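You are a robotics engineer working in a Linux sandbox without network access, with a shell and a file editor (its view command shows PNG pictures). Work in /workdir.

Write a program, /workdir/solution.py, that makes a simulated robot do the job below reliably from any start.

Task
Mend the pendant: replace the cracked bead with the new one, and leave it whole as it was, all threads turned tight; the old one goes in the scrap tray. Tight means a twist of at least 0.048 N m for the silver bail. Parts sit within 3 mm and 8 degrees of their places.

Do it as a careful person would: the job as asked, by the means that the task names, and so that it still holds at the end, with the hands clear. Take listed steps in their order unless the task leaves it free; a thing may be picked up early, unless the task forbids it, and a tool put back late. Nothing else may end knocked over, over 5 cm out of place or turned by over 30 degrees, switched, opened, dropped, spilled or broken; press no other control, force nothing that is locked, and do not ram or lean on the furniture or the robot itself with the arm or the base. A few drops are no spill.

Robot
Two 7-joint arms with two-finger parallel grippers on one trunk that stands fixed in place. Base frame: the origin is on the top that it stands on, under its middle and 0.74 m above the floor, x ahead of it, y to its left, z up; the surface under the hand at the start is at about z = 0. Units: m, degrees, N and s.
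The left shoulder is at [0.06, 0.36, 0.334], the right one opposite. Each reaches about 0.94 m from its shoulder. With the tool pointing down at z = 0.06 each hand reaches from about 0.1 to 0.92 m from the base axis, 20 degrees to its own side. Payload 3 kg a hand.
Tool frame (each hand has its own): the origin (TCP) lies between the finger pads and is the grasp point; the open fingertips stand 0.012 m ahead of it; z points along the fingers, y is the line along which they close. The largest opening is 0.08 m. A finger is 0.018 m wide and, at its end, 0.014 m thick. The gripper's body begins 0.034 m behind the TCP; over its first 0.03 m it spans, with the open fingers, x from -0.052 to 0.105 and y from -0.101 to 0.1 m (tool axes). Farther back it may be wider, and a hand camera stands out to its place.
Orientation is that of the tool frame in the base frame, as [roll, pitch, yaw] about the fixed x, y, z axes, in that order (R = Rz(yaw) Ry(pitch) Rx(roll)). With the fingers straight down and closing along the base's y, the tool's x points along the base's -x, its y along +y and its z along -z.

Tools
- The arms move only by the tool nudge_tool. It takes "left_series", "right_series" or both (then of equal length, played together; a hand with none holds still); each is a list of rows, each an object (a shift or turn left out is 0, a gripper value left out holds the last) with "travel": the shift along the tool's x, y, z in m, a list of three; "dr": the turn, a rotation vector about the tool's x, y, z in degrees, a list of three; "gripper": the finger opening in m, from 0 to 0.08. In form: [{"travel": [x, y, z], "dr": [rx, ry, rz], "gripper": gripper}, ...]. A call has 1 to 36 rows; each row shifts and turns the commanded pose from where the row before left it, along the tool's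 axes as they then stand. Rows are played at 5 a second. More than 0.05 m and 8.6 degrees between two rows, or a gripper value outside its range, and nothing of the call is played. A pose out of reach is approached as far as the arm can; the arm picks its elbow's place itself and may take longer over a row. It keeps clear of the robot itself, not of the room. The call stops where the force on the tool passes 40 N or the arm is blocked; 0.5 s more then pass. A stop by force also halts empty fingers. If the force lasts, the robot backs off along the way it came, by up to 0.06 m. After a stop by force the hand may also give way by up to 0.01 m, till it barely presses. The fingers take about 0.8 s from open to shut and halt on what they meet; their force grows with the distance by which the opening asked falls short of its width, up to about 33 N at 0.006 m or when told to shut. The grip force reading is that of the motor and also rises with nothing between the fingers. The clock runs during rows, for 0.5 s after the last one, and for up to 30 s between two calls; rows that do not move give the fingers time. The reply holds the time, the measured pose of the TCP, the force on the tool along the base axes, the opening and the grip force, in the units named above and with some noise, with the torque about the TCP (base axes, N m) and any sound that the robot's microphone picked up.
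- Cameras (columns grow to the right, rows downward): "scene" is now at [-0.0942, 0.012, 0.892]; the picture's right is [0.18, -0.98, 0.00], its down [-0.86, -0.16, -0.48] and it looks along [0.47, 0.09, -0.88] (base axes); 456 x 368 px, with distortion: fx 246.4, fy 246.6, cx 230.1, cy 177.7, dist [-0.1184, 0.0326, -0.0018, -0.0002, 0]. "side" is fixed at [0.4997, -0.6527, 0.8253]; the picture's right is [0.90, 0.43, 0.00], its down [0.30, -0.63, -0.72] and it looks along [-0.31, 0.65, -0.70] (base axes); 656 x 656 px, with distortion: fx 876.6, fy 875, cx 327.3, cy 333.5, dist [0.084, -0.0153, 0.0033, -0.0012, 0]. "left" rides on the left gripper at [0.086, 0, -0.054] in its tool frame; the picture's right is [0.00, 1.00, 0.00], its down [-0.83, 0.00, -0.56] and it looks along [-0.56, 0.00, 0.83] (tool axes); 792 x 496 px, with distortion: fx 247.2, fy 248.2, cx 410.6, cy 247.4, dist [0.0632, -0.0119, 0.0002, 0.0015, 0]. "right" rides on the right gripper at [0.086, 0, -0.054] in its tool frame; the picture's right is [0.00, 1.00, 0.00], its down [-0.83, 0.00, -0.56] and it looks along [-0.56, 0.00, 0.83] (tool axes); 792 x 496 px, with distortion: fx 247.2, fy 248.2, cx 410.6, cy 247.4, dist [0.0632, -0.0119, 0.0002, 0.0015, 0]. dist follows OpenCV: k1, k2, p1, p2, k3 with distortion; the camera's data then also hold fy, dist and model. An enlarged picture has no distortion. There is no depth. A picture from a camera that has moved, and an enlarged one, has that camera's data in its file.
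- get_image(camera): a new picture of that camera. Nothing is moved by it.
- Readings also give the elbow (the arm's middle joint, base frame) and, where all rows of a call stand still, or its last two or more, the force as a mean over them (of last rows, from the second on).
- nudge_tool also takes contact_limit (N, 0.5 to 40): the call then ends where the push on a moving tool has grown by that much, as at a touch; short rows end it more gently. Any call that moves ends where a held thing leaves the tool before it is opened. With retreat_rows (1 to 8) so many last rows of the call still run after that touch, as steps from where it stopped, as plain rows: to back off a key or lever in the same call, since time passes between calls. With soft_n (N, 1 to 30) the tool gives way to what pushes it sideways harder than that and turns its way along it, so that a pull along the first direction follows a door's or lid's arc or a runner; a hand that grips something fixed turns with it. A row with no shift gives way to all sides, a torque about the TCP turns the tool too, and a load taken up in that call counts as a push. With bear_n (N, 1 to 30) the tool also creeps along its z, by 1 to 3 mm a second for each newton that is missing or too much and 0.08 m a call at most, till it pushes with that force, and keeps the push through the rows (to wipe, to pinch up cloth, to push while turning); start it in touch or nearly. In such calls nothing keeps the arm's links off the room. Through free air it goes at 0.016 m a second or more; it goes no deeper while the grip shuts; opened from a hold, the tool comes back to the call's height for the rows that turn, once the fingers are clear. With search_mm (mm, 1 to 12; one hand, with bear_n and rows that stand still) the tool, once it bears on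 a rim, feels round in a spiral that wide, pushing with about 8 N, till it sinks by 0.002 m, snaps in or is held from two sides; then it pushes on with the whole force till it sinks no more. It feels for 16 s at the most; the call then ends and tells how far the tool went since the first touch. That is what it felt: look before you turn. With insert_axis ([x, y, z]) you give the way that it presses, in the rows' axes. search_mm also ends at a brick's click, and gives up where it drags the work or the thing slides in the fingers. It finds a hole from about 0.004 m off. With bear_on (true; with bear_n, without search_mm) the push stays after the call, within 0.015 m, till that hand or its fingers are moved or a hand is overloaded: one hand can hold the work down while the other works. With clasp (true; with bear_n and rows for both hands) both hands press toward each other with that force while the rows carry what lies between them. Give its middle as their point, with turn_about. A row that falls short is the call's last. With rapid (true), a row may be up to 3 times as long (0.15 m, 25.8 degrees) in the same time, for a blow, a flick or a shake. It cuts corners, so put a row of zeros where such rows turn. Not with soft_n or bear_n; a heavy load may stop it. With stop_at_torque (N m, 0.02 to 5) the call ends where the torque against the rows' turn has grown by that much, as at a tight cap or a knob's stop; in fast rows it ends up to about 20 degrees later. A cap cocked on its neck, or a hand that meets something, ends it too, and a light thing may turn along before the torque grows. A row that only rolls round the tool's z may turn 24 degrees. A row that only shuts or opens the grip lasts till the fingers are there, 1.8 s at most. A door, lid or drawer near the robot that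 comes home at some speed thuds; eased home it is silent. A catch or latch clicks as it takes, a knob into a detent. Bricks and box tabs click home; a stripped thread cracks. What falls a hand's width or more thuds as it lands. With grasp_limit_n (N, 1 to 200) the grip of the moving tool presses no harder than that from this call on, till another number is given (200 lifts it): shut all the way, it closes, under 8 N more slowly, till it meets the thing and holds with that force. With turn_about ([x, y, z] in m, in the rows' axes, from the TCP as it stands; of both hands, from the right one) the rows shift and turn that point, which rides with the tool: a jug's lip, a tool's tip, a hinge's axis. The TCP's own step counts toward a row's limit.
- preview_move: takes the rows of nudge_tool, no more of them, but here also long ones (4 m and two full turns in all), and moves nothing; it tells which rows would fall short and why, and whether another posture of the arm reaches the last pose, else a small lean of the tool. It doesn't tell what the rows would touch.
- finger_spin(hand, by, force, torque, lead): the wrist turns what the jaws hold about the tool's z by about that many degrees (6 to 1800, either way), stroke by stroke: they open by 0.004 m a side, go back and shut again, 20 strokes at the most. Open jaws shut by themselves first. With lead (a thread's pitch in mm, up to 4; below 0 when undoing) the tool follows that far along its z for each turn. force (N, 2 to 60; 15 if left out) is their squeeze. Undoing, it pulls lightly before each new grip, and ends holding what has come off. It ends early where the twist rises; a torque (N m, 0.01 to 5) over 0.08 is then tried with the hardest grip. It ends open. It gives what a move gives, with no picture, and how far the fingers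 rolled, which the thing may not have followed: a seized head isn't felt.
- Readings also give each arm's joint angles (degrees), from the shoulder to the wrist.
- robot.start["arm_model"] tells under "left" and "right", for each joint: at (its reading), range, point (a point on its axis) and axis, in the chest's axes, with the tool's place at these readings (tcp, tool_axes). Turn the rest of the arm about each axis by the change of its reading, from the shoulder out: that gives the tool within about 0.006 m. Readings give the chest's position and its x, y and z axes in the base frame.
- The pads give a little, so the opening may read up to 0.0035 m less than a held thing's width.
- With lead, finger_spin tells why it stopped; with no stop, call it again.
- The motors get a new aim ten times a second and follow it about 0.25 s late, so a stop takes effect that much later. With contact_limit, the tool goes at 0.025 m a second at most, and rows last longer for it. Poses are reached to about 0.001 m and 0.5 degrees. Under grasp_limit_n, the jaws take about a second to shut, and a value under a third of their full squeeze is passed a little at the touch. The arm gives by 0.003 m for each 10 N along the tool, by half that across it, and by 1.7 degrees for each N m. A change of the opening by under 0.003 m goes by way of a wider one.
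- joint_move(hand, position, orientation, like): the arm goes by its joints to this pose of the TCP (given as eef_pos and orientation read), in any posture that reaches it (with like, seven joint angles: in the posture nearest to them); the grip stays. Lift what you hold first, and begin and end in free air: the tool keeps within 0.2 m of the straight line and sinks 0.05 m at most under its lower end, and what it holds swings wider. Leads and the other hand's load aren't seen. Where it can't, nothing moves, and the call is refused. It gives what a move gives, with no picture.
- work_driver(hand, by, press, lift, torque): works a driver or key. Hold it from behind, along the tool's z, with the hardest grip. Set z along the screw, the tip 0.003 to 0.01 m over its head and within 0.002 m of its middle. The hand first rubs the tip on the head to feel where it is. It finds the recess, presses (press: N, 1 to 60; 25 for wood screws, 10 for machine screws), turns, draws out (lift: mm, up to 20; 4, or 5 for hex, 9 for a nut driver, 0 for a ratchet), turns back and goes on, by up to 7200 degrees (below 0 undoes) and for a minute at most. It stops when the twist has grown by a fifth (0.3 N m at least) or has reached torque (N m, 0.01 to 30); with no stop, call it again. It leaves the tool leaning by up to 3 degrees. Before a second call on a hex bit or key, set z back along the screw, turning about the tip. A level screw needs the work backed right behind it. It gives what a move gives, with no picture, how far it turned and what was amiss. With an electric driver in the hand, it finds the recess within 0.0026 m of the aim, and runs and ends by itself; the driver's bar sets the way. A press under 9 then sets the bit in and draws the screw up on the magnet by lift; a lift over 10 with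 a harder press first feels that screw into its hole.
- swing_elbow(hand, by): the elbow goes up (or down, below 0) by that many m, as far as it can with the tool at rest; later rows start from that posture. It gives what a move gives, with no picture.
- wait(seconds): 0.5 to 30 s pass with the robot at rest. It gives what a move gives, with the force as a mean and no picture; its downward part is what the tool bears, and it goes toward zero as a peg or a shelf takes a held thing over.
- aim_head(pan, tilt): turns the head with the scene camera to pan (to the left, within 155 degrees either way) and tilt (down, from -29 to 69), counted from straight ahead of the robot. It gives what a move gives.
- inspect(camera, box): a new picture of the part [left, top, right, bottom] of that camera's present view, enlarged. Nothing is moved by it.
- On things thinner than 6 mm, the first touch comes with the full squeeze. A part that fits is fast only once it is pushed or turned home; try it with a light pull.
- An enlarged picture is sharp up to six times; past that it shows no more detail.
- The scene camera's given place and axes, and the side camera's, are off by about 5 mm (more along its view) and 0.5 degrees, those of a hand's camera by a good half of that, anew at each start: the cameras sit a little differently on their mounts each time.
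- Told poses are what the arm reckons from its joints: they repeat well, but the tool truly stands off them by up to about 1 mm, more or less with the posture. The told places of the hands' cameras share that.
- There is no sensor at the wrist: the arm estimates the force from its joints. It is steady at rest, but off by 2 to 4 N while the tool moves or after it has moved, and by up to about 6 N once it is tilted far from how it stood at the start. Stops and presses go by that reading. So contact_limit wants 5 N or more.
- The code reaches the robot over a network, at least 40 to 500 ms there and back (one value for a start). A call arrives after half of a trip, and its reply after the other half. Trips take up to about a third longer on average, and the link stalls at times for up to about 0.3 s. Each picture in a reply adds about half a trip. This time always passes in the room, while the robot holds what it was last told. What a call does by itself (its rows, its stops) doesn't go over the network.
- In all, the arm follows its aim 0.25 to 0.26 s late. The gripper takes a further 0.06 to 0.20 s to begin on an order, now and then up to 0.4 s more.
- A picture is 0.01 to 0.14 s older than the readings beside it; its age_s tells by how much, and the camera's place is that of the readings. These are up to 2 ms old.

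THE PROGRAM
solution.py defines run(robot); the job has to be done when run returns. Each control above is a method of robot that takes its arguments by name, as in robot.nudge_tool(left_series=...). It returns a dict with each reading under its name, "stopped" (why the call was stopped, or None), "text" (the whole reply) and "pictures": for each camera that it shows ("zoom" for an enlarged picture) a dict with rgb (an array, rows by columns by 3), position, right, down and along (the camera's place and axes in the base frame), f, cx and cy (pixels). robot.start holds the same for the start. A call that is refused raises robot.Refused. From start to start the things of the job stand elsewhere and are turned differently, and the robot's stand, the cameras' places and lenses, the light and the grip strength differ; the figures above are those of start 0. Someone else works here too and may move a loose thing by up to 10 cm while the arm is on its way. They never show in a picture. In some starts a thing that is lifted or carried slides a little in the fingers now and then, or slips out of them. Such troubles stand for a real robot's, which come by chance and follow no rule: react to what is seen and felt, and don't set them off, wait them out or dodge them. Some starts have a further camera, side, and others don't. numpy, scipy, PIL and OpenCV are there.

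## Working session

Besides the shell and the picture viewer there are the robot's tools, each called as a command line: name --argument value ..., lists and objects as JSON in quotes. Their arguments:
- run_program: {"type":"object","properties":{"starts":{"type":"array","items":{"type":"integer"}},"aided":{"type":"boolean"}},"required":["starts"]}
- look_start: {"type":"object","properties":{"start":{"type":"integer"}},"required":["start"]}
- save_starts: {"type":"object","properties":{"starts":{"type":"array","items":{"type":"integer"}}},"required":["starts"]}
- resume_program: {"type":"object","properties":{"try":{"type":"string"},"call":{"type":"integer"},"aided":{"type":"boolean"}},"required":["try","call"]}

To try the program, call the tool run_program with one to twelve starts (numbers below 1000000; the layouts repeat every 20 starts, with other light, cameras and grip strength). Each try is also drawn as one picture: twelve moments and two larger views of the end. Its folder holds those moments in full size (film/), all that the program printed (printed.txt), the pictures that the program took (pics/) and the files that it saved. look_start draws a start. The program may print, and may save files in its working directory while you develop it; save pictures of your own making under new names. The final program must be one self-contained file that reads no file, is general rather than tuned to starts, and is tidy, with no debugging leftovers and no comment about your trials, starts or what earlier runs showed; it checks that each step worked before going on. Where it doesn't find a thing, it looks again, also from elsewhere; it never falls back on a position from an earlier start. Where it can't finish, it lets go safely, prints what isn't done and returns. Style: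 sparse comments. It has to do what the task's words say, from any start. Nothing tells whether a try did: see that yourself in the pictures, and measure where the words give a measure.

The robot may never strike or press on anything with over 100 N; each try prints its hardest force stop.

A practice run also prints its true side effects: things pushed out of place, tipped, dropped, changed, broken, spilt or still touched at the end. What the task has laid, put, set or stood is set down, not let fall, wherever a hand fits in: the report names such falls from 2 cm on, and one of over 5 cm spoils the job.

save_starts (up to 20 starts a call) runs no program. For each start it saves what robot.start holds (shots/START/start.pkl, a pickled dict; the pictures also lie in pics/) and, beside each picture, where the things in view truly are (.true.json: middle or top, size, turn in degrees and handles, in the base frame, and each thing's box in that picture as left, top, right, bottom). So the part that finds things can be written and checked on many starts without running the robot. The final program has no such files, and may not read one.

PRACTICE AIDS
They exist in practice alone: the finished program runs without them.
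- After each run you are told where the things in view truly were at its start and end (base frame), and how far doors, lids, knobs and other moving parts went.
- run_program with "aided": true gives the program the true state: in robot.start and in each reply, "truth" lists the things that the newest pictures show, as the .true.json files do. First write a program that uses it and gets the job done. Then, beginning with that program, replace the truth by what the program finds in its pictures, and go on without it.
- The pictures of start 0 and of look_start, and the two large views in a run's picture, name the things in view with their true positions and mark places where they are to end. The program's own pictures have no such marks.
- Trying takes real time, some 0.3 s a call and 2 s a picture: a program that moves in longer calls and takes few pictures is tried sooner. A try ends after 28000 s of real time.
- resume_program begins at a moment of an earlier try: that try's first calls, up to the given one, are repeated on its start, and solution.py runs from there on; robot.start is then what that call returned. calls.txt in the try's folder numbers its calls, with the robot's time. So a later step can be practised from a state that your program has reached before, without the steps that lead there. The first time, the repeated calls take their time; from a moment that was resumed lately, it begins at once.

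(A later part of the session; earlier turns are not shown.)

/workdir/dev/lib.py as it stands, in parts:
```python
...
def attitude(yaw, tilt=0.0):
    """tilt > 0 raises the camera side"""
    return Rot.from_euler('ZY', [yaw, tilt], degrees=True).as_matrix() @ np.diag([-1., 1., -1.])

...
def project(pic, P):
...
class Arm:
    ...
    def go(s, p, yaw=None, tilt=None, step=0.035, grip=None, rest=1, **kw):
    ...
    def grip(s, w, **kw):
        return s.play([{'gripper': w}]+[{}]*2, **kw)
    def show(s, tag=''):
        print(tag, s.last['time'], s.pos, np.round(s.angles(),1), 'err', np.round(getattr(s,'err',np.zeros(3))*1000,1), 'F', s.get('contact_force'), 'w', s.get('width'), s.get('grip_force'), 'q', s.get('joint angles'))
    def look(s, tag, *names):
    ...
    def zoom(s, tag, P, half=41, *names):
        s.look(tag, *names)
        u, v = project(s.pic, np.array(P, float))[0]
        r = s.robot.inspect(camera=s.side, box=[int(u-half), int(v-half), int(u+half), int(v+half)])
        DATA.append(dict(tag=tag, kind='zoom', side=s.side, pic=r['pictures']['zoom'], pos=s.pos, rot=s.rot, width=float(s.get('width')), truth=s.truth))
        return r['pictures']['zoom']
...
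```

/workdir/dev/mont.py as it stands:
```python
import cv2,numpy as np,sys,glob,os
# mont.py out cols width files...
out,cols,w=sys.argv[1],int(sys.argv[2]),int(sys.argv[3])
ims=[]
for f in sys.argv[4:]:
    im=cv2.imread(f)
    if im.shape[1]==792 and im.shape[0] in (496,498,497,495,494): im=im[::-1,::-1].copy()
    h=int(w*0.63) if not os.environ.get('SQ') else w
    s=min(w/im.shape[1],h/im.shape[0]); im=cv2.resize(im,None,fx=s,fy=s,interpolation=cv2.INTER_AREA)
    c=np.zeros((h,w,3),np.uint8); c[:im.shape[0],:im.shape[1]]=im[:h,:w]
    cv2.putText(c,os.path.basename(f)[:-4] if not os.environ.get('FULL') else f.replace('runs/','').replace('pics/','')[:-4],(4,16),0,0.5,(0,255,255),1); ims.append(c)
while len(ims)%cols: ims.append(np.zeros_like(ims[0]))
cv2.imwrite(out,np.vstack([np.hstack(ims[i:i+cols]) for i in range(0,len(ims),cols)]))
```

```bash
cd /workdir; cut -c1-330 runs/005_start0/printed.txt | head -42; ls runs/005_start0; python3 - <<'EOF'
import pickle
D=pickle.load(open('runs/005_start0/data.pkl','rb'))
for d in D:
    if d['kind']=='zoom':
        t=d['truth']; print(d['tag'], [ (n[:6],t[n]['centre'][:2]) for n in ('pendant vice','blue work board') if n in t])
EOF
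```

```text
survey 6.0 [ 0.2397 -0.0199  0.3302] [-0.  0.] err [-0.3  0.1  0.2] F [ 1.2 -0.4  0.4] w 0.05 0.0 q [ 26.5 -27.   35.4 141.4  17.2  62.3  50.6]
 8.1 [ 0.2106 -0.0204  0.1807] [-0.  0.] err [ 0.6 -0.4  0.7] F [ 0.5 -1.3  0.6] w 0.03 0.1 q [ 24.4 -11.5  46.1 153.6  14.3  35.3  58.1]
 9.9 [ 0.2095 -0.0198  0.1455] [-0.  0.] err [-0.5  0.2 -0.5] F [ 1.1 -0.5  0.4] w 0.03 0.0 q [ 21.2  -3.9  48.5 154.8   6.3  28.   64. ]
 10.9 [ 0.2095 -0.0197  0.1467] [-0.  0.] err [-0.5  0.3  0.7] F [ 1.2  0.1 -0.1] w 0.03 0.0 q [ 21.3  -4.2  48.4 154.7   6.6  28.2  63.7]
time: 73.2; eef_pos: [0.2096, -0.0202, 0.1479]; orientation: [179.8, 0.2, -110.4]; contact_force: [1.1, -1.9, 0.8]; mean force: [1.0, -2.18, 0.67]; ft_torque: [0.0, 0.19, -0.02]; width: 0.0239; grip_force: 0.1; joint angles: [-8.4, -14.0, 81.3, 153.4, 26.8, 31.9, 119.0]; fingers rolled: -790.0; strokes: 5
time: 131.9; eef_pos: [0.2102, -0.0204, 0.1538]; orientation: [179.3, 0.3, -110.6]; contact_force: [0.3, -1.4, -0.7]; ft_torque: [-0.06, 0.27, 0.03]; width: 0.0141; grip_force: 13.6; joint angles: [-8.4, -17.8, 81.5, 152.4, 32.2, 35.4, 114.7]; fingers rolled: -720.0; strokes: 5; stopped: it has come off its thread and is still h
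 133.1 [ 0.2097 -0.0196  0.1697] [69.4 -0.5] err [-0.3  0.4 -0.3] F [ 0.6 -1.  -0.7] w 0.0137 32.7 q [ -4.3 -23.5  77.6 152.   36.9  40.  111.5]
 135.9 [ 0.2098 -0.0196  0.1701] [0.4 0. ] err [-0.2  0.4  0.1] F [ 0.1 -1.3  0.5] w 0.0137 33.1 q [  6.7 -14.7  65.3 153.7  24.1  34.6  51.6]
   TRUTH held bail silver bail [0.21, -0.02, 0.169] -108.0 1 [0.158, 0.181]
 139.5 [ 0.2596 -0.1502  0.0299] [-0.   0.1] err [-0.4 -0.2 -0.1] F [ 0.6 -1.   0. ] w 0.0137 32.4 q [ 27.1  41.   38.1 122.3 -48.2  33.  100.9]
   TRUTH low silver bail silver bail [0.26, -0.15, 0.029] -108.0 1 [0.018, 0.04]
STOPPED time: 141.5; eef_pos: [0.2611, -0.1505, 0.0205]; orientation: [179.9, -0.1, -180.0]; contact_force: [-0.5, -1.6, 0.9]; ft_torque: [-0.08, -0.01, 0.04]; width: 0.0137; grip_force: 33.1; joint angles: [28.1, 42.2, 36.9, 121.6, -49.0, 32.3, 101.4]; left joints allow a turn about the tool's z of: [320.0, -90.0]; stopped in r
down 141.5 [ 0.2611 -0.1505  0.0205] [-0.   0.1] err [ 1.1 -0.5  1.5] F [-0.5 -1.6  0.9] w 0.0137 33.1 q [ 28.1  42.2  36.9 121.6 -49.   32.3 101.4]
   TRUTH parked silver bail silver bail [0.261, -0.152, 0.019] -108.0 0 [0.008, 0.031]
 149.9 [ 0.21   -0.0198  0.1364] [-0.1 -0.1] err [0.  0.2 0.4] F [ 0.4 -1.7  1.1] w 0.0296 0.0 q [-10.7  -5.4  81.4 154.4  11.2  27.1  60.5]
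grip pink bead 152.1 [ 0.21   -0.0206  0.1361] [-0.1 -0.1] err [0.  0.2 0.4] F [ 0.  -4.   0.1] w 0.0135 13.8 q [-11.3  -5.   81.9 154.4  10.5  26.9  60.9]
   TRUTH gripped pink bead pink bead [0.21, -0.02, 0.128] -88.0 1 [0.123, 0.133]
 153.9 [ 0.2095 -0.0202  0.1692] [-0.2 -0.1] err [-0.5 -0.2 -0.8] F [ 0.9 -1.3 -1.9] w 0.0135 13.8 q [  4.4 -15.3  67.8 153.3  24.8  35.2  50.6]
   TRUTH held pink bead pink bead [0.21, -0.02, 0.161] -88.0 1 [0.156, 0.167]
 157.8 [ 0.22   -0.14    0.0302] [-0.1  0.3] err [0.  0.  0.2] F [ 0.8 -1.5  1.5] w 0.0135 14.2 q [-64.3 -38.9 141.2 126.7  50.1  31.2  37.8]
   TRUTH low pink bead pink bead [0.221, -0.14, 0.022] -88.0 2 [0.017, 0.028]
STOPPED time: 159.7; eef_pos: [0.2201, -0.14, 0.0203]; orientation: [179.9, -0.2, -180.0]; contact_force: [1.3, -1.0, 2.0]; ft_torque: [0.02, 0.24, 0.09]; width: 0.0135; grip_force: 13.2; joint angles: [-65.3, -40.2, 142.4, 126.0, 51.3, 30.6, 37.1]; left joints allow a turn about the tool's z of: [260.0, -50.0]; stopped in row 5
down 159.7 [ 0.2201 -0.14    0.0203] [-0.   0.2] err [0.1 0.  1.3] F [ 1.3 -1.   2. ] w 0.0135 13.2 q [-65.3 -40.2 142.4 126.   51.3  30.6  37.1]
   TRUTH parked pink bead pink bead [0.22, -0.14, 0.013] -88.0 0 [0.008, 0.018]
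 168.2 [ 0.2098 -0.0191  0.1245] [-0.1  0. ] err [-0.2  0.9 -0.5] F [ 0.2 -1.5  0. ] w 0.0304 0.0 q [-17.8  11.1  81.5 154.1 -25.2  26.2  86.2]
grip black bead 170.4 [ 0.2096 -0.0198  0.1251] [-0.2  0. ] err [-0.2  0.9 -0.5] F [ 0.3 -4.9 -0.1] w 0.0154 12.8 q [-17.9  11.1  81.7 154.  -25.   26.3  86.1]
   TRUTH gripped black bead black bead [0.21, -0.02, 0.118] -90.0 0 [0.112, 0.123]
 172.4 [ 0.21   -0.0196  0.1698] [-0.2  0. ] err [ 0.   0.4 -0.2] F [ 0.5 -1.5 -1.3] w 0.0154 13.0 q [-43.5  18.6 107.7 153.  -30.4  36.7  90. ]
   TRUTH held black bead black bead [0.21, -0.019, 0.163] -90.0 0 [0.157, 0.168]
 176.2 [ 0.1796 -0.1387  0.0299] [0.2 0.1] err [-0.4  1.3 -0.1] F [ 0.9 -1.8  0.4] w 0.0154 12.7 q [ 32.4  37.8  38.8 129.  -50.4  29.9 111.4]
   TRUTH low black bead black bead [0.18, -0.139, 0.023] -89.0 0 [0.017, 0.028]
STOPPED time: 178.0; eef_pos: [0.1796, -0.1401, 0.0204]; orientation: [179.8, -0.2, -179.8]; contact_force: [1.0, -1.1, 2.5]; ft_torque: [-0.17, 0.27, 0.09]; width: 0.0154; grip_force: 12.1; joint angles: [36.5, 37.6, 34.6, 128.6, -48.1, 27.7, 110.1]; left joints allow a turn about the tool's z of: [330.0, -70.0]; stopped in row
down 178.0 [ 0.1796 -0.1401  0.0204] [0.2 0.2] err [-0.4 -0.1  1.4] F [ 1.  -1.1  2.5] w 0.0154 12.1 q [ 36.5  37.6  34.6 128.6 -48.1  27.7 110.1]
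   TRUTH parked black bead black bead [0.18, -0.142, 0.014] -89.0 0 [0.008, 0.019]
 186.7 [ 0.2103 -0.0201  0.112 ] [-0.1  0.1] err [ 0.3 -0.1  0. ] F [ 1.4 -1.1  0.1] w 0.0304 0.0 q [ -1.3   9.6  65.5 153.7 -22.   24.1  84. ]
grip amber bead 189.1 [ 0.2102 -0.0212  0.1125] [-0.2  0.1] err [ 0.3 -0.1  0. ] F [ 1.3 -4.7  0. ] w 0.0175 12.4 q [ -1.2   9.6  65.5 153.7 -21.9  24.1  84. ]
   TRUTH gripped amber bead amber bead [0.21, -0.021, 0.106] -89.0 1 [0.1, 0.113]
 191.4 [ 0.2097 -0.0189  0.1696] [-0.2  0. ] err [-0.3  1.1 -0.4] F [ 1.  -1.5 -1.5] w 0.0175 12.7 q [  3.2 -16.5  69.2 153.4  27.   35.8  49. ]
   TRUTH held amber bead amber bead [0.209, -0.019, 0.163] -89.0 1 [0.157, 0.17]
 194.8 [ 0.14   -0.134   0.0298] [-0.1  0.3] err [ 0.   1.  -0.2] F [-0.7 -1.3  0.7] w 0.0175 12.6 q [-56.2 -35.6 142.8 131.4  49.3  28.2  46.2]
   TRUTH low amber bead amber bead [0.14, -0.134, 0.024] -89.0 0 [0.017, 0.03]
down 196.8 [ 0.1393 -0.1349  0.02  ] [-0.1  0.2] err [-0.7  0.1  1. ] F [-0.3 -2.3  2.4] w 0.0175 12.9 q [-58.8 -36.2 145.8 131.1  49.5  26.1  46. ]
calls.txt
data.pkl
film
film.png
pics
printed.txt
solution.py
fingers [('pendan', [0.21, -0.02]), ('blue w', [0.19, -0.02])]
stack [('pendan', [0.21, -0.02]), ('blue w', [0.19, -0.02])]
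at bail [('pendan', [0.21, -0.02]), ('blue w', [0.19, -0.02])]
held bail [('pendan', [0.21, -0.02]), ('blue w', [0.19, -0.02])]
low silver bail [('pendan', [0.21, -0.02]), ('blue w', [0.19, -0.02])]
parked silver bail [('pendan', [0.21, -0.022]), ('blue w', [0.19, -0.022])]
top pink bead [('pendan', [0.21, -0.022]), ('blue w', [0.19, -0.022])]
gripped pink bead [('pendan', [0.21, -0.021]), ('blue w', [0.19, -0.022])]
held pink bead [('pendan', [0.21, -0.021]), ('blue w', [0.19, -0.022])]
low pink bead [('pendan', [0.21, -0.021]), ('blue w', [0.19, -0.022])]
parked pink bead [('pendan', [0.21, -0.021]), ('blue w', [0.19, -0.022])]
top black bead [('pendan', [0.21, -0.021]), ('blue w', [0.19, -0.022])]
gripped black bead [('pendan', [0.21, -0.021]), ('blue w', [0.19, -0.022])]
held black bead [('pendan', [0.21, -0.021]), ('blue w', [0.19, -0.022])]
low black bead [('pendan', [0.21, -0.021]), ('blue w', [0.19, -0.022])]
parked black bead [('pendan', [0.21, -0.024]), ('blue w', [0.19, -0.024])]
top amber bead [('pendan', [0.21, -0.024]), ('blue w', [0.19, -0.024])]
gripped amber bead [('pendan', [0.21, -0.022]), ('blue w', [0.19, -0.024])]
held amber bead [('pendan', [0.21, -0.023]), ('blue w', [0.19, -0.024])]
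low amber bead [('pendan', [0.21, -0.023]), ('blue w', [0.19, -0.024])]
parked amber bead [('pendan', [0.21, -0.023]), ('blue w', [0.19, -0.024])]
top cracked [('pendan', [0.21, -0.023]), ('blue w', [0.19, -0.024])]
tilted [('pendan', [0.21, -0.023]), ('blue w', [0.19, -0.024])]
gripped cracked [('pendan', [0.21, -0.022]), ('blue w', [0.19, -0.024])]
held cracked [('pendan', [0.21, -0.023]), ('blue w', [0.19, -0.024])]
```

```bash
cd /workdir; awk '{printf "%s:%s:%s ", $1,$2,substr($4,1,3)}' runs/005_start0/calls.txt | cut -c1-700; cat dev/lib.py > solution.py; cat >> solution.py <<'EOF'

def run(robot):
    a = Arm(robot, 'left'); b = Arm(robot, 'right')
    a.show()
    side = robot.get_image(camera='side')['pictures']['side']
    u, v = project(side, np.array([0.23,-0.08,0.12]))[0]
    robot.inspect(camera='side', box=[int(u-150), int(v-150), int(u+150), int(v+150)])
    b.go([0.5,-0.42,0.3], 110, -20); b.go([0.42,-0.42,0.16], 110, -20); b.show()
    b.look('x')
    b.zoom('x', [0.23,-0.08,0.12], 130)
    for i in range(6):
        a.go(a.pos-[0,0,0.002]); a.show()
        a.look('x', 'blue work board', 'silver bail')
    a.grip(0.03);a.show()
    a.look('x', 'blue work board', 'silver bail')
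EOF
```

```text
1:1.6:nud 2:3.4:nud 3:6.0:nud 4:6.1:get 5:6.2:ins 6:8.1:nud 7:8.2:get 8:8.3:ins 9:9.9:nud 10:10.9:nud 11:11.0:get 12:11.2:ins 13:73.2:fin 14:131.9:fin 15:133.1:nud 16:135.9:nud 17:136.0:get 18:136.2:ins 19:137.9:nud 20:139.5:nud 21:139.6:get 22:139.7:ins 23:141.5:nud 24:142.9:nud 25:144.3:nud 26:144.4:get 27:144.5:ins 28:146.2:nud 29:148.1:nud 30:148.2:get 31:148.3:ins 32:149.9:nud 33:152.1:nud 34:152.2:get 35:152.3:ins 36:153.9:nud 37:154.0:get 38:154.1:ins 39:156.1:nud 40:157.8:nud 41:157.9:get 42:158.1:ins 43:159.7:nud 44:161.1:nud 45:162.5:nud 46:162.6:get 47:162.7:ins 48:164.3:nud 49:166.1:nud 50:166.2:get 51:166.3:ins 52:168.2:nud 53:170.4:nud 54:170.5:get 55:170.6:ins 56:172.4:nud 57:
```

resume_program --try "005_start0" --call 22 --aided true

```text
start 0: the program crashed; ended at 146 s after 7 calls; force stops 0; side effects: pendant bail is still touched; picture: runs/006_start0/film.png
truly, at the start (base frame, m): white bead middle [0.21, -0.02, 0.065], turned -90.0 degrees; purple bead middle [0.21, -0.02, 0.076], turned -90.0 degrees; new bead middle [0.169, -0.175, 0.016], turned 171.0 degrees; amber bead middle [0.21, -0.02, 0.105], turned -90.0 degrees; black bead middle [0.21, -0.02, 0.117], turned -90.0 degrees; pink bead middle [0.21, -0.02, 0.128], turned -90.0 degrees; silver bail middle [0.21, -0.02, 0.145], turned -90.0 degrees; cracked bead middle [0.21, -0.02, 0.091], turned -90.0 degrees; scrap tray top [0.225, 0.12, 0.012], turned 90.0 degrees; pendant leaflet middle [0.507, -0.018, 0.133], turned -88.0 degrees
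truly, at the end (base frame, m): new bead middle [0.169, -0.175, 0.016], turned 171.0 degrees; silver bail middle [0.26, -0.15, 0.029], turned -108.0 degrees; scrap tray top [0.225, 0.12, 0.012], turned 90.0 degrees; pendant vice middle [0.21, -0.02, 0.074], turned -89.0 degrees; blue work board middle [0.19, -0.02, 0.004], turned -90.0 degrees; purple cloth middle [0.377, -0.474, 0.0], its own corners [[0.249, -0.343, 0.001], [0.244, -0.592, 0.001], [0.497, -0.599, 0.001], [0.501, -0.35, 0.002]], 100% lying open; scrap tray middle [0.225, 0.12, 0.017], turned -90.0 degrees; pendant leaflet middle [0.507, -0.018, 0.133], turned -88.0 degrees
 139.7 [ 0.2595 -0.1501  0.0299] [-0.1  0.1] err [0. 0. 0.] F [ 1.  -1.   0.3] w 0.0137 33.0 q [ 27.2  41.   38.1 122.3 -48.2  33.  100.9]
 145.8 [ 0.4191 -0.4209  0.1601] [109.9 -20.1] err [-0.9 -0.9  0.1] F [ 1.7  0.8 -0.9] w 0.08 0.1 q [  19.5   -8.1  -35.4  154.2   16.3   45.5 -137.8]
Traceback (most recent call last):
  File "solution.py", line 94, in run
    b.zoom('x', [0.23,-0.08,0.12], 130)
    ~~~~~~^^^^^^^^^^^^^^^^^^^^^^^^^^^^^
  File "solution.py", line 80, in zoom
    r = s.robot.inspect(camera=s.side, box=[int(u-half), int(v-half), int(u+half), int(v+half)])
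Refused: 514 is not a number from 0 to 496
```

```bash
cd /workdir; ls runs/006_start0/pics/*.png; python3 dev/mont.py dev/a.png 2 900 $(ls runs/006_start0/pics/*zoom.png | tail -1) $(ls runs/006_start0/pics/*right.png | tail -1)
```

```text
runs/006_start0/pics/028_zoom.png
runs/006_start0/pics/029_side.png
runs/006_start0/pics/030_zoom.png
runs/006_start0/pics/033_right.png
runs/006_start0/pics/034_right.png
```

View /workdir/dev/a.png

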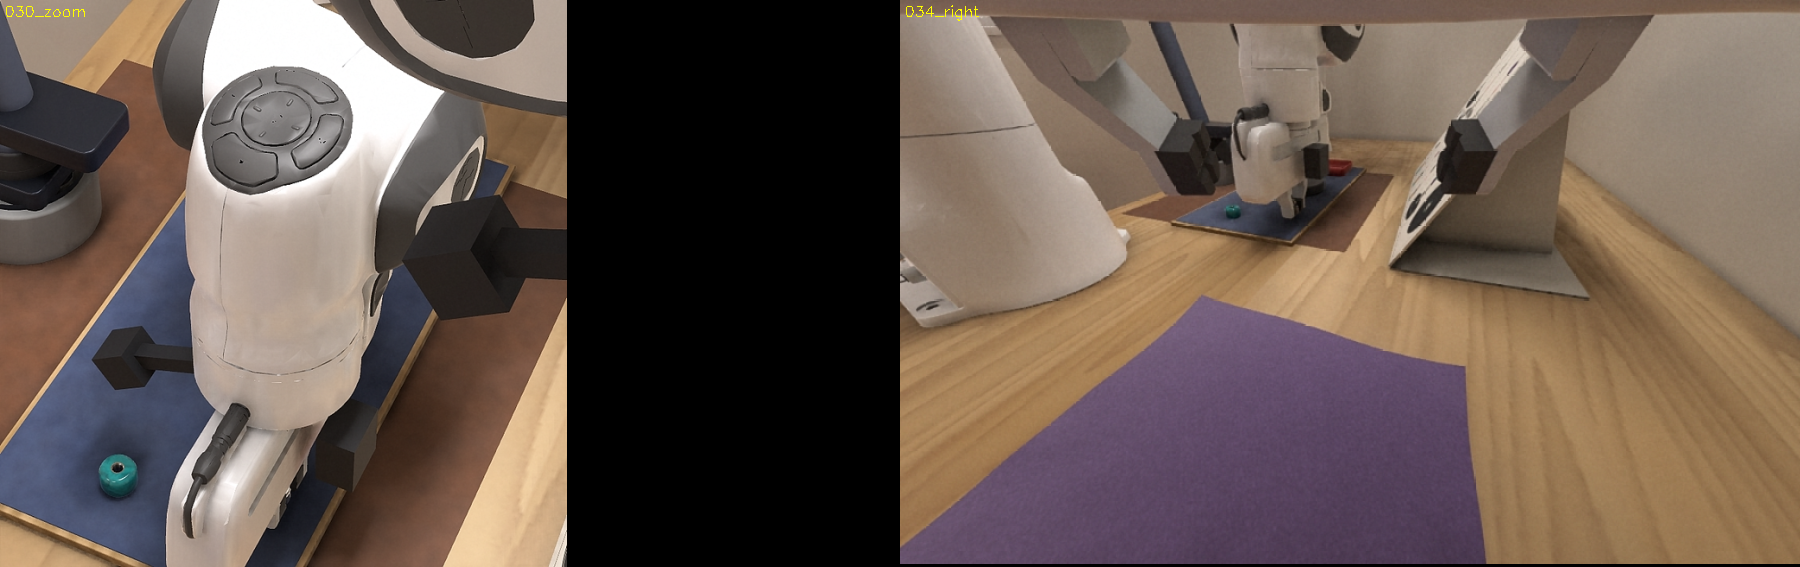

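```bash
cd /workdir; python3 - <<'EOF'
s=open('dev/lib.py').read()
s=s.replace("""        u, v = project(s.pic, np.array(P, float))[0]
""","""        u, v = project(s.pic, np.array(P, float))[0]
        u, v = np.clip(u, half, 792-half), np.clip(v, half, 496-half)
""")
open('dev/lib.py','w').write(s)
EOF
cat dev/lib.py > solution.py; cat >> solution.py <<'EOF'

def run(robot):
    a = Arm(robot, 'left'); b = Arm(robot, 'right')
    a.show()
    for i in range(5):
        a.go(a.pos-[0,0,0.002]); a.show()
        a.look('x', 'blue work board', 'silver bail')
    a.grip(0.03);a.show()
    a.look('x', 'blue work board', 'silver bail')
    for i in range(4):
        a.go(a.pos+[0,0,0.004]); a.show()
        a.look('x', 'blue work board', 'silver bail')
EOF
```

```text
(no output)
```

resume_program --try "005_start0" --call 22 --aided true

```text
start 0: the program ran to its end; ended at 151 s after 20 calls; force stops 0; side effects: none; picture: runs/007_start0/film.png
truly, at the start (base frame, m): white bead middle [0.21, -0.02, 0.065], turned -90.0 degrees; purple bead middle [0.21, -0.02, 0.076], turned -90.0 degrees; new bead middle [0.169, -0.175, 0.016], turned 171.0 degrees; amber bead middle [0.21, -0.02, 0.105], turned -90.0 degrees; black bead middle [0.21, -0.02, 0.117], turned -90.0 degrees; pink bead middle [0.21, -0.02, 0.128], turned -90.0 degrees; silver bail middle [0.21, -0.02, 0.145], turned -90.0 degrees; cracked bead middle [0.21, -0.02, 0.091], turned -90.0 degrees; scrap tray top [0.225, 0.12, 0.012], turned 90.0 degrees; pendant leaflet middle [0.507, -0.018, 0.133], turned -88.0 degrees
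truly, at the end (base frame, m): new bead middle [0.169, -0.177, 0.016], turned 171.0 degrees; silver bail middle [0.26, -0.152, 0.019], turned -109.0 degrees; scrap tray top [0.226, 0.118, 0.012], turned 90.0 degrees; pendant vice middle [0.21, -0.022, 0.074], turned -90.0 degrees; blue work board middle [0.19, -0.022, 0.004], turned -90.0 degrees; scrap tray middle [0.226, 0.118, 0.017], turned -90.0 degrees; pendant leaflet middle [0.507, -0.018, 0.133], turned -88.0 degrees; purple cloth middle [0.377, -0.474, 0.0], its own corners [[0.249, -0.343, 0.001], [0.244, -0.592, 0.001], [0.497, -0.599, 0.001], [0.501, -0.35, 0.002]], 100% lying open
264] [-0.   0.1] err [0.3 0.3 0.5] F [ 0.3 -1.3  0.4] w 0.0137 33.3 q [ 27.5  41.5  37.7 122.1 -48.5  32.7 101.1]
   TRUTH x blue work board [0.19, -0.02, 0.004] -90.0 0 [0.0, 0.008]
   TRUTH x silver bail [0.26, -0.15, 0.025] -108.0 1 [0.014, 0.037]
 143.0 [ 0.2598 -0.1505  0.0238] [-0.3  0. ] err [-0.1 -0.5 -0.6] F [-0.4 -1.3  1.4] w 0.0137 33.2 q [ 27.7  41.7  37.3 122.1 -49.   32.1 101.2]
   TRUTH x blue work board [0.19, -0.02, 0.004] -90.0 0 [0.0, 0.008]
   TRUTH x silver bail [0.26, -0.15, 0.023] -109.0 1 [0.011, 0.034]
 144.1 [ 0.2598 -0.1502  0.0221] [-0.3  0. ] err [0.  0.3 0.3] F [-0.3 -0.9  1.2] w 0.0137 32.7 q [ 27.9  41.9  37.1 122.  -49.2  31.9 101.3]
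   TRUTH x blue work board [0.19, -0.02, 0.004] -90.0 0 [0.0, 0.008]
   TRUTH x silver bail [0.26, -0.15, 0.021] -109.0 1 [0.01, 0.033]
 145.2 [ 0.2601 -0.1506  0.0205] [-0.3  0.1] err [ 0.3 -0.4  0.4] F [ 0.5 -2.3  2.7] w 0.0137 32.6 q [ 28.1  42.3  37.  121.6 -49.   32.5 101.1]
   TRUTH x blue work board [0.19, -0.02, 0.004] -90.0 0 [0.0, 0.008]
   TRUTH x silver bail [0.26, -0.15, 0.02] -109.0 0 [0.008, 0.031]
 146.8 [ 0.2602 -0.1507  0.0206] [-0.3  0.1] err [ 0.3 -0.4  0.4] F [ 1. -1.  0.] w 0.0296 0.0 q [ 28.1  42.3  37.  121.6 -49.   32.4 101.2]
   TRUTH x blue work board [0.19, -0.022, 0.004] -90.0 0 [0.0, 0.008]
   TRUTH x silver bail [0.26, -0.152, 0.019] -109.0 0 [0.008, 0.03]
 147.9 [ 0.2601 -0.1504  0.0239] [-0.3  0.1] err [-0.1  0.3 -0.7] F [ 0.3 -2.5 -0.3] w 0.0296 0.1 q [ 27.8  41.8  37.3 121.8 -48.6  32.7 100.9]
   TRUTH x blue work board [0.19, -0.022, 0.004] -90.0 0 [0.0, 0.008]
   TRUTH x silver bail [0.26, -0.152, 0.019] -109.0 0 [0.008, 0.031]
 149.0 [ 0.2598 -0.1504  0.0282] [-0.3  0. ] err [-0.3  0.   0.3] F [ 1.5 -2.5 -1.4] w 0.0296 0.0 q [ 27.4  41.1  37.6 122.4 -48.5  32.2 100.9]
   TRUTH x blue work board [0.19, -0.022, 0.004] -90.0 0 [0.0, 0.008]
   TRUTH x silver bail [0.26, -0.152, 0.019] -109.0 0 [0.008, 0.031]
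 150.1 [ 0.2601 -0.1503  0.0318] [-0.3  0.1] err [ 0.3  0.1 -0.4] F [ 0.7 -2.  -1.9] w 0.0296 0.1 q [ 27.1  40.8  38.2 122.3 -47.6  33.2 100.2]
   TRUTH x blue work board [0.19, -0.022, 0.004] -90.0 0 [0.0, 0.008]
   TRUTH x silver bail [0.26, -0.152, 0.019] -109.0 0 [0.008, 0.031]
 151.2 [ 0.2601 -0.1502  0.0364] [-0.3  0. ] err [0.  0.1 0.6] F [ 0.5 -2.2 -0.9] w 0.0296 0.1 q [ 26.7  40.1  38.5 122.9 -47.5  32.7 100.2]
   TRUTH x blue work board [0.19, -0.022, 0.004] -90.0 0 [0.0, 0.008]
   TRUTH x silver bail [0.26, -0.152, 0.019] -109.0 0 [0.008, 0.031]
```

```bash
cd /workdir; cut -c1-200 runs/007_start0/printed.txt | head -12
```

```text
 139.7 [ 0.2597 -0.15    0.0298] [-0.1  0.1] err [0. 0. 0.] F [ 1.  -1.   0.3] w 0.0137 32.8 q [ 27.2  41.   38.1 122.3 -48.2  33.  100.9]
 140.7 [ 0.2596 -0.1503  0.0279] [-0.   0.1] err [-0.1 -0.3  0.1] F [ 0.4 -0.8  0.5] w 0.0137 32.9 q [ 27.4  41.3  37.9 122.2 -48.4  32.8 101. ]
   TRUTH x blue work board [0.19, -0.02, 0.004] -90.0 0 [0.0, 0.008]
   TRUTH x silver bail [0.26, -0.15, 0.027] -108.0 1 [0.016, 0.038]
 141.9 [ 0.2599 -0.15    0.0264] [-0.   0.1] err [0.3 0.3 0.5] F [ 0.3 -1.3  0.4] w 0.0137 33.3 q [ 27.5  41.5  37.7 122.1 -48.5  32.7 101.1]
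   TRUTH x blue work board [0.19, -0.02, 0.004] -90.0 0 [0.0, 0.008]
   TRUTH x silver bail [0.26, -0.15, 0.025] -108.0 1 [0.014, 0.037]
 143.0 [ 0.2598 -0.1505  0.0238] [-0.3  0. ] err [-0.1 -0.5 -0.6] F [-0.4 -1.3  1.4] w 0.0137 33.2 q [ 27.7  41.7  37.3 122.1 -49.   32.1 101.2]
   TRUTH x blue work board [0.19, -0.02, 0.004] -90.0 0 [0.0, 0.008]
   TRUTH x silver bail [0.26, -0.15, 0.023] -109.0 1 [0.011, 0.034]
 144.1 [ 0.2598 -0.1502  0.0221] [-0.3  0. ] err [0.  0.3 0.3] F [-0.3 -0.9  1.2] w 0.0137 32.7 q [ 27.9  41.9  37.1 122.  -49.2  31.9 101.3]
   TRUTH x blue work board [0.19, -0.02, 0.004] -90.0 0 [0.0, 0.008]
```

```bash
cd /workdir; cat > dev/dm.py <<'EOF'
import cv2,numpy as np,sys,pickle
# dm.py data.pkl cols width kind [substr...]
D=pickle.load(open(sys.argv[1],'rb')); cols,w,kind=int(sys.argv[2]),int(sys.argv[3]),sys.argv[4]; subs=sys.argv[5:]
ims=[]
for i,d in enumerate(D):
    if d['kind']!=kind and kind!='all': continue
    if subs and not any((s==str(i)) if s.isdigit() else (s in d['tag']) for s in subs): continue
    im=cv2.resize(d['pic']['rgb'][::-1,::-1,::-1],(w,int(w*0.628)),interpolation=cv2.INTER_AREA)
    cv2.putText(im,f"{i} {d['tag']}",(4,16),0,0.5,(0,255,255),1); ims.append(im)
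while len(ims)%cols: ims.append(np.zeros_like(ims[0]))
cv2.imwrite('dev/a.png',np.vstack([np.hstack(ims[i:i+cols]) for i in range(0,len(ims),cols)]))
EOF
python3 dev/dm.py runs/005_start0/data.pkl 4 480 zoom fingers stack held parked top tilted 'gripped cr' 'gripped bl' 'low bl'
```

```text
(no output)
```

View /workdir/dev/a.png

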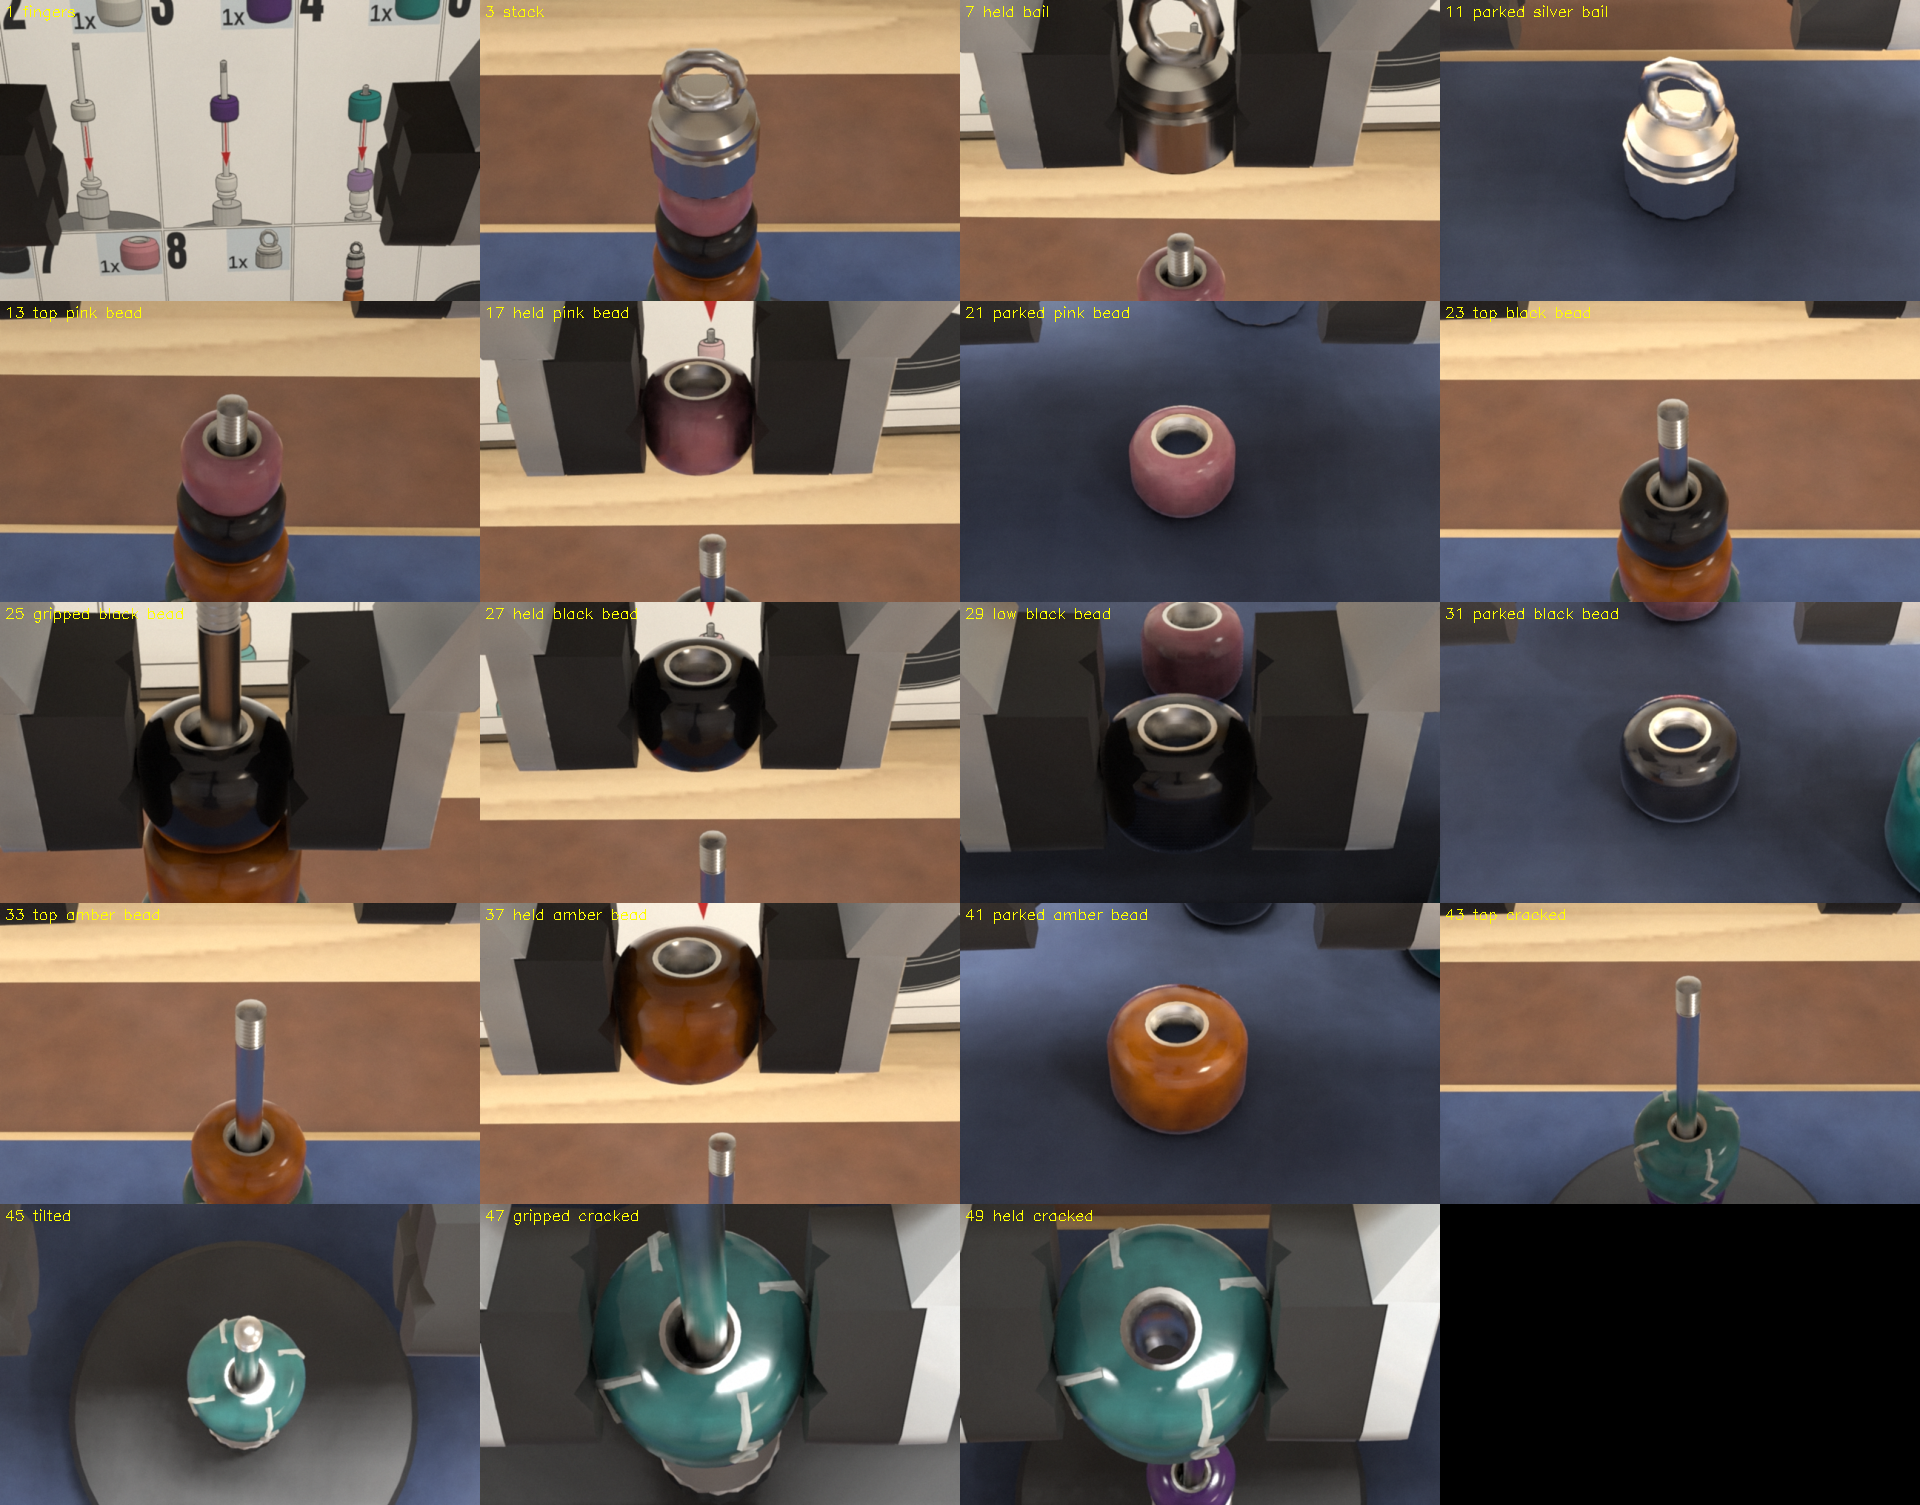

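```bash
cd /workdir; cat > dev/ov.py <<'EOF'
import sys; sys.path.insert(0,'dev')
from lib import *
import json
def box(lo,hi):
    c=np.array([[x,y,z] for x in (lo[0],hi[0]) for y in (lo[1],hi[1]) for z in (lo[2],hi[2])])
    return [(c[i],c[j]) for i in range(8) for j in range(i) if bin(i^j).count('1')==1]
def circ(c,r):
    t=np.linspace(0,2*np.pi,25); p=np.c_[c[0]+r*np.cos(t),c[1]+r*np.sin(t),0*t+c[2]]
    return list(zip(p[:-1],p[1:]))
ims=[]
for i,cam in ((0,'side'),(7,'side'),(8,'side'),(10,'side'),(12,'side'),(2,'side')):
    s=pickle.load(open(f'shots/{i}/start.pkl','rb')); p=s['pictures'][cam]
    T={t['name']:t for f in ('side','scene') for t in json.load(open(f'shots/{i}/pics/000_{f}.true.json'))['things']}
    im=p['rgb'][:,:,::-1].copy()
    L=T['pendant leaflet']; R=Rot.from_euler('z',L['yaw']+90,degrees=True).as_matrix(); c=np.array(L['centre'])*[1,1,0]
    q=np.array([[-.0965,-.21,0],[-.0965,.21,0],[.058,.21,.265],[.058,-.21,.265]])@R.T+c
    segs=box([-.06,-.025,.085],[.065,.025,.11])+circ([0,0,0],.047)+circ([0,0,.045],.047)+list(zip(q,np.roll(q,1,0)))+[(np.array([0,0,.11]),np.array([-.13,0,.85]))]
    segs+=circ([.06,.36,0],.09)+circ([.06,-.36,0],.09)+circ([.06,.36,.14],.07)+circ([.06,-.36,.14],.07)+circ([.21,T['cracked bead']['centre'][1],.022],.046)
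    for a,b in segs:
        uv=project(p,np.linspace(a,b,8))
        if np.abs(uv).max()<1500: cv2.polylines(im,[uv.astype(np.int32)],False,(0,255,0),1)
    ims.append(im)
cv2.imwrite('dev/a.png',np.vstack([np.hstack(ims[:3]),np.hstack(ims[3:])]))
EOF
python3 dev/ov.py
cat dev/lib.py > solution.py; cat >> solution.py <<'EOF'

def run(robot):
    a = Arm(robot, 'right'); b = Arm(robot, 'left')
    b.go([0.42,0.33,0.38], 0, 0); b.show()
    a.go([0.42,-0.3,0.38], 0, 0); a.go([0.28,-0.1,0.25], 60, 0); a.show()
    def rows(p, yaw):
        R0=a.rot
        return [{'travel': (R0.T@(np.array(p)-a.pos)).tolist(), 'dr': Rot.from_matrix(R0.T@attitude(yaw)).as_rotvec(degrees=True).tolist()}]
    first=True
    for z in (0.02,0.17):
      for r in (0.18,0.22,0.26,0.30):
        p=[0.06+r*np.cos(1.0),-0.36+r*np.sin(1.0),z]
        rep=robot.preview_move(right_series=rows(p,60))
        if first: print(rep); first=False
        print(z,r,rep['text'][:260])
    for p,yaw in (([0.113,-0.012,0.02],0),([0.113,-0.012,0.02],30),([0.113,-0.012,0.02],150),([0.113,-0.012,0.02],180),([0.125,-0.06,0.02],150),([0.125,-0.06,0.02],40),([0.1,0.1,0.02],90)):
        print(p,yaw,robot.preview_move(right_series=rows(p,yaw))['text'][:260])
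EOF
```

```text
(no output)
```

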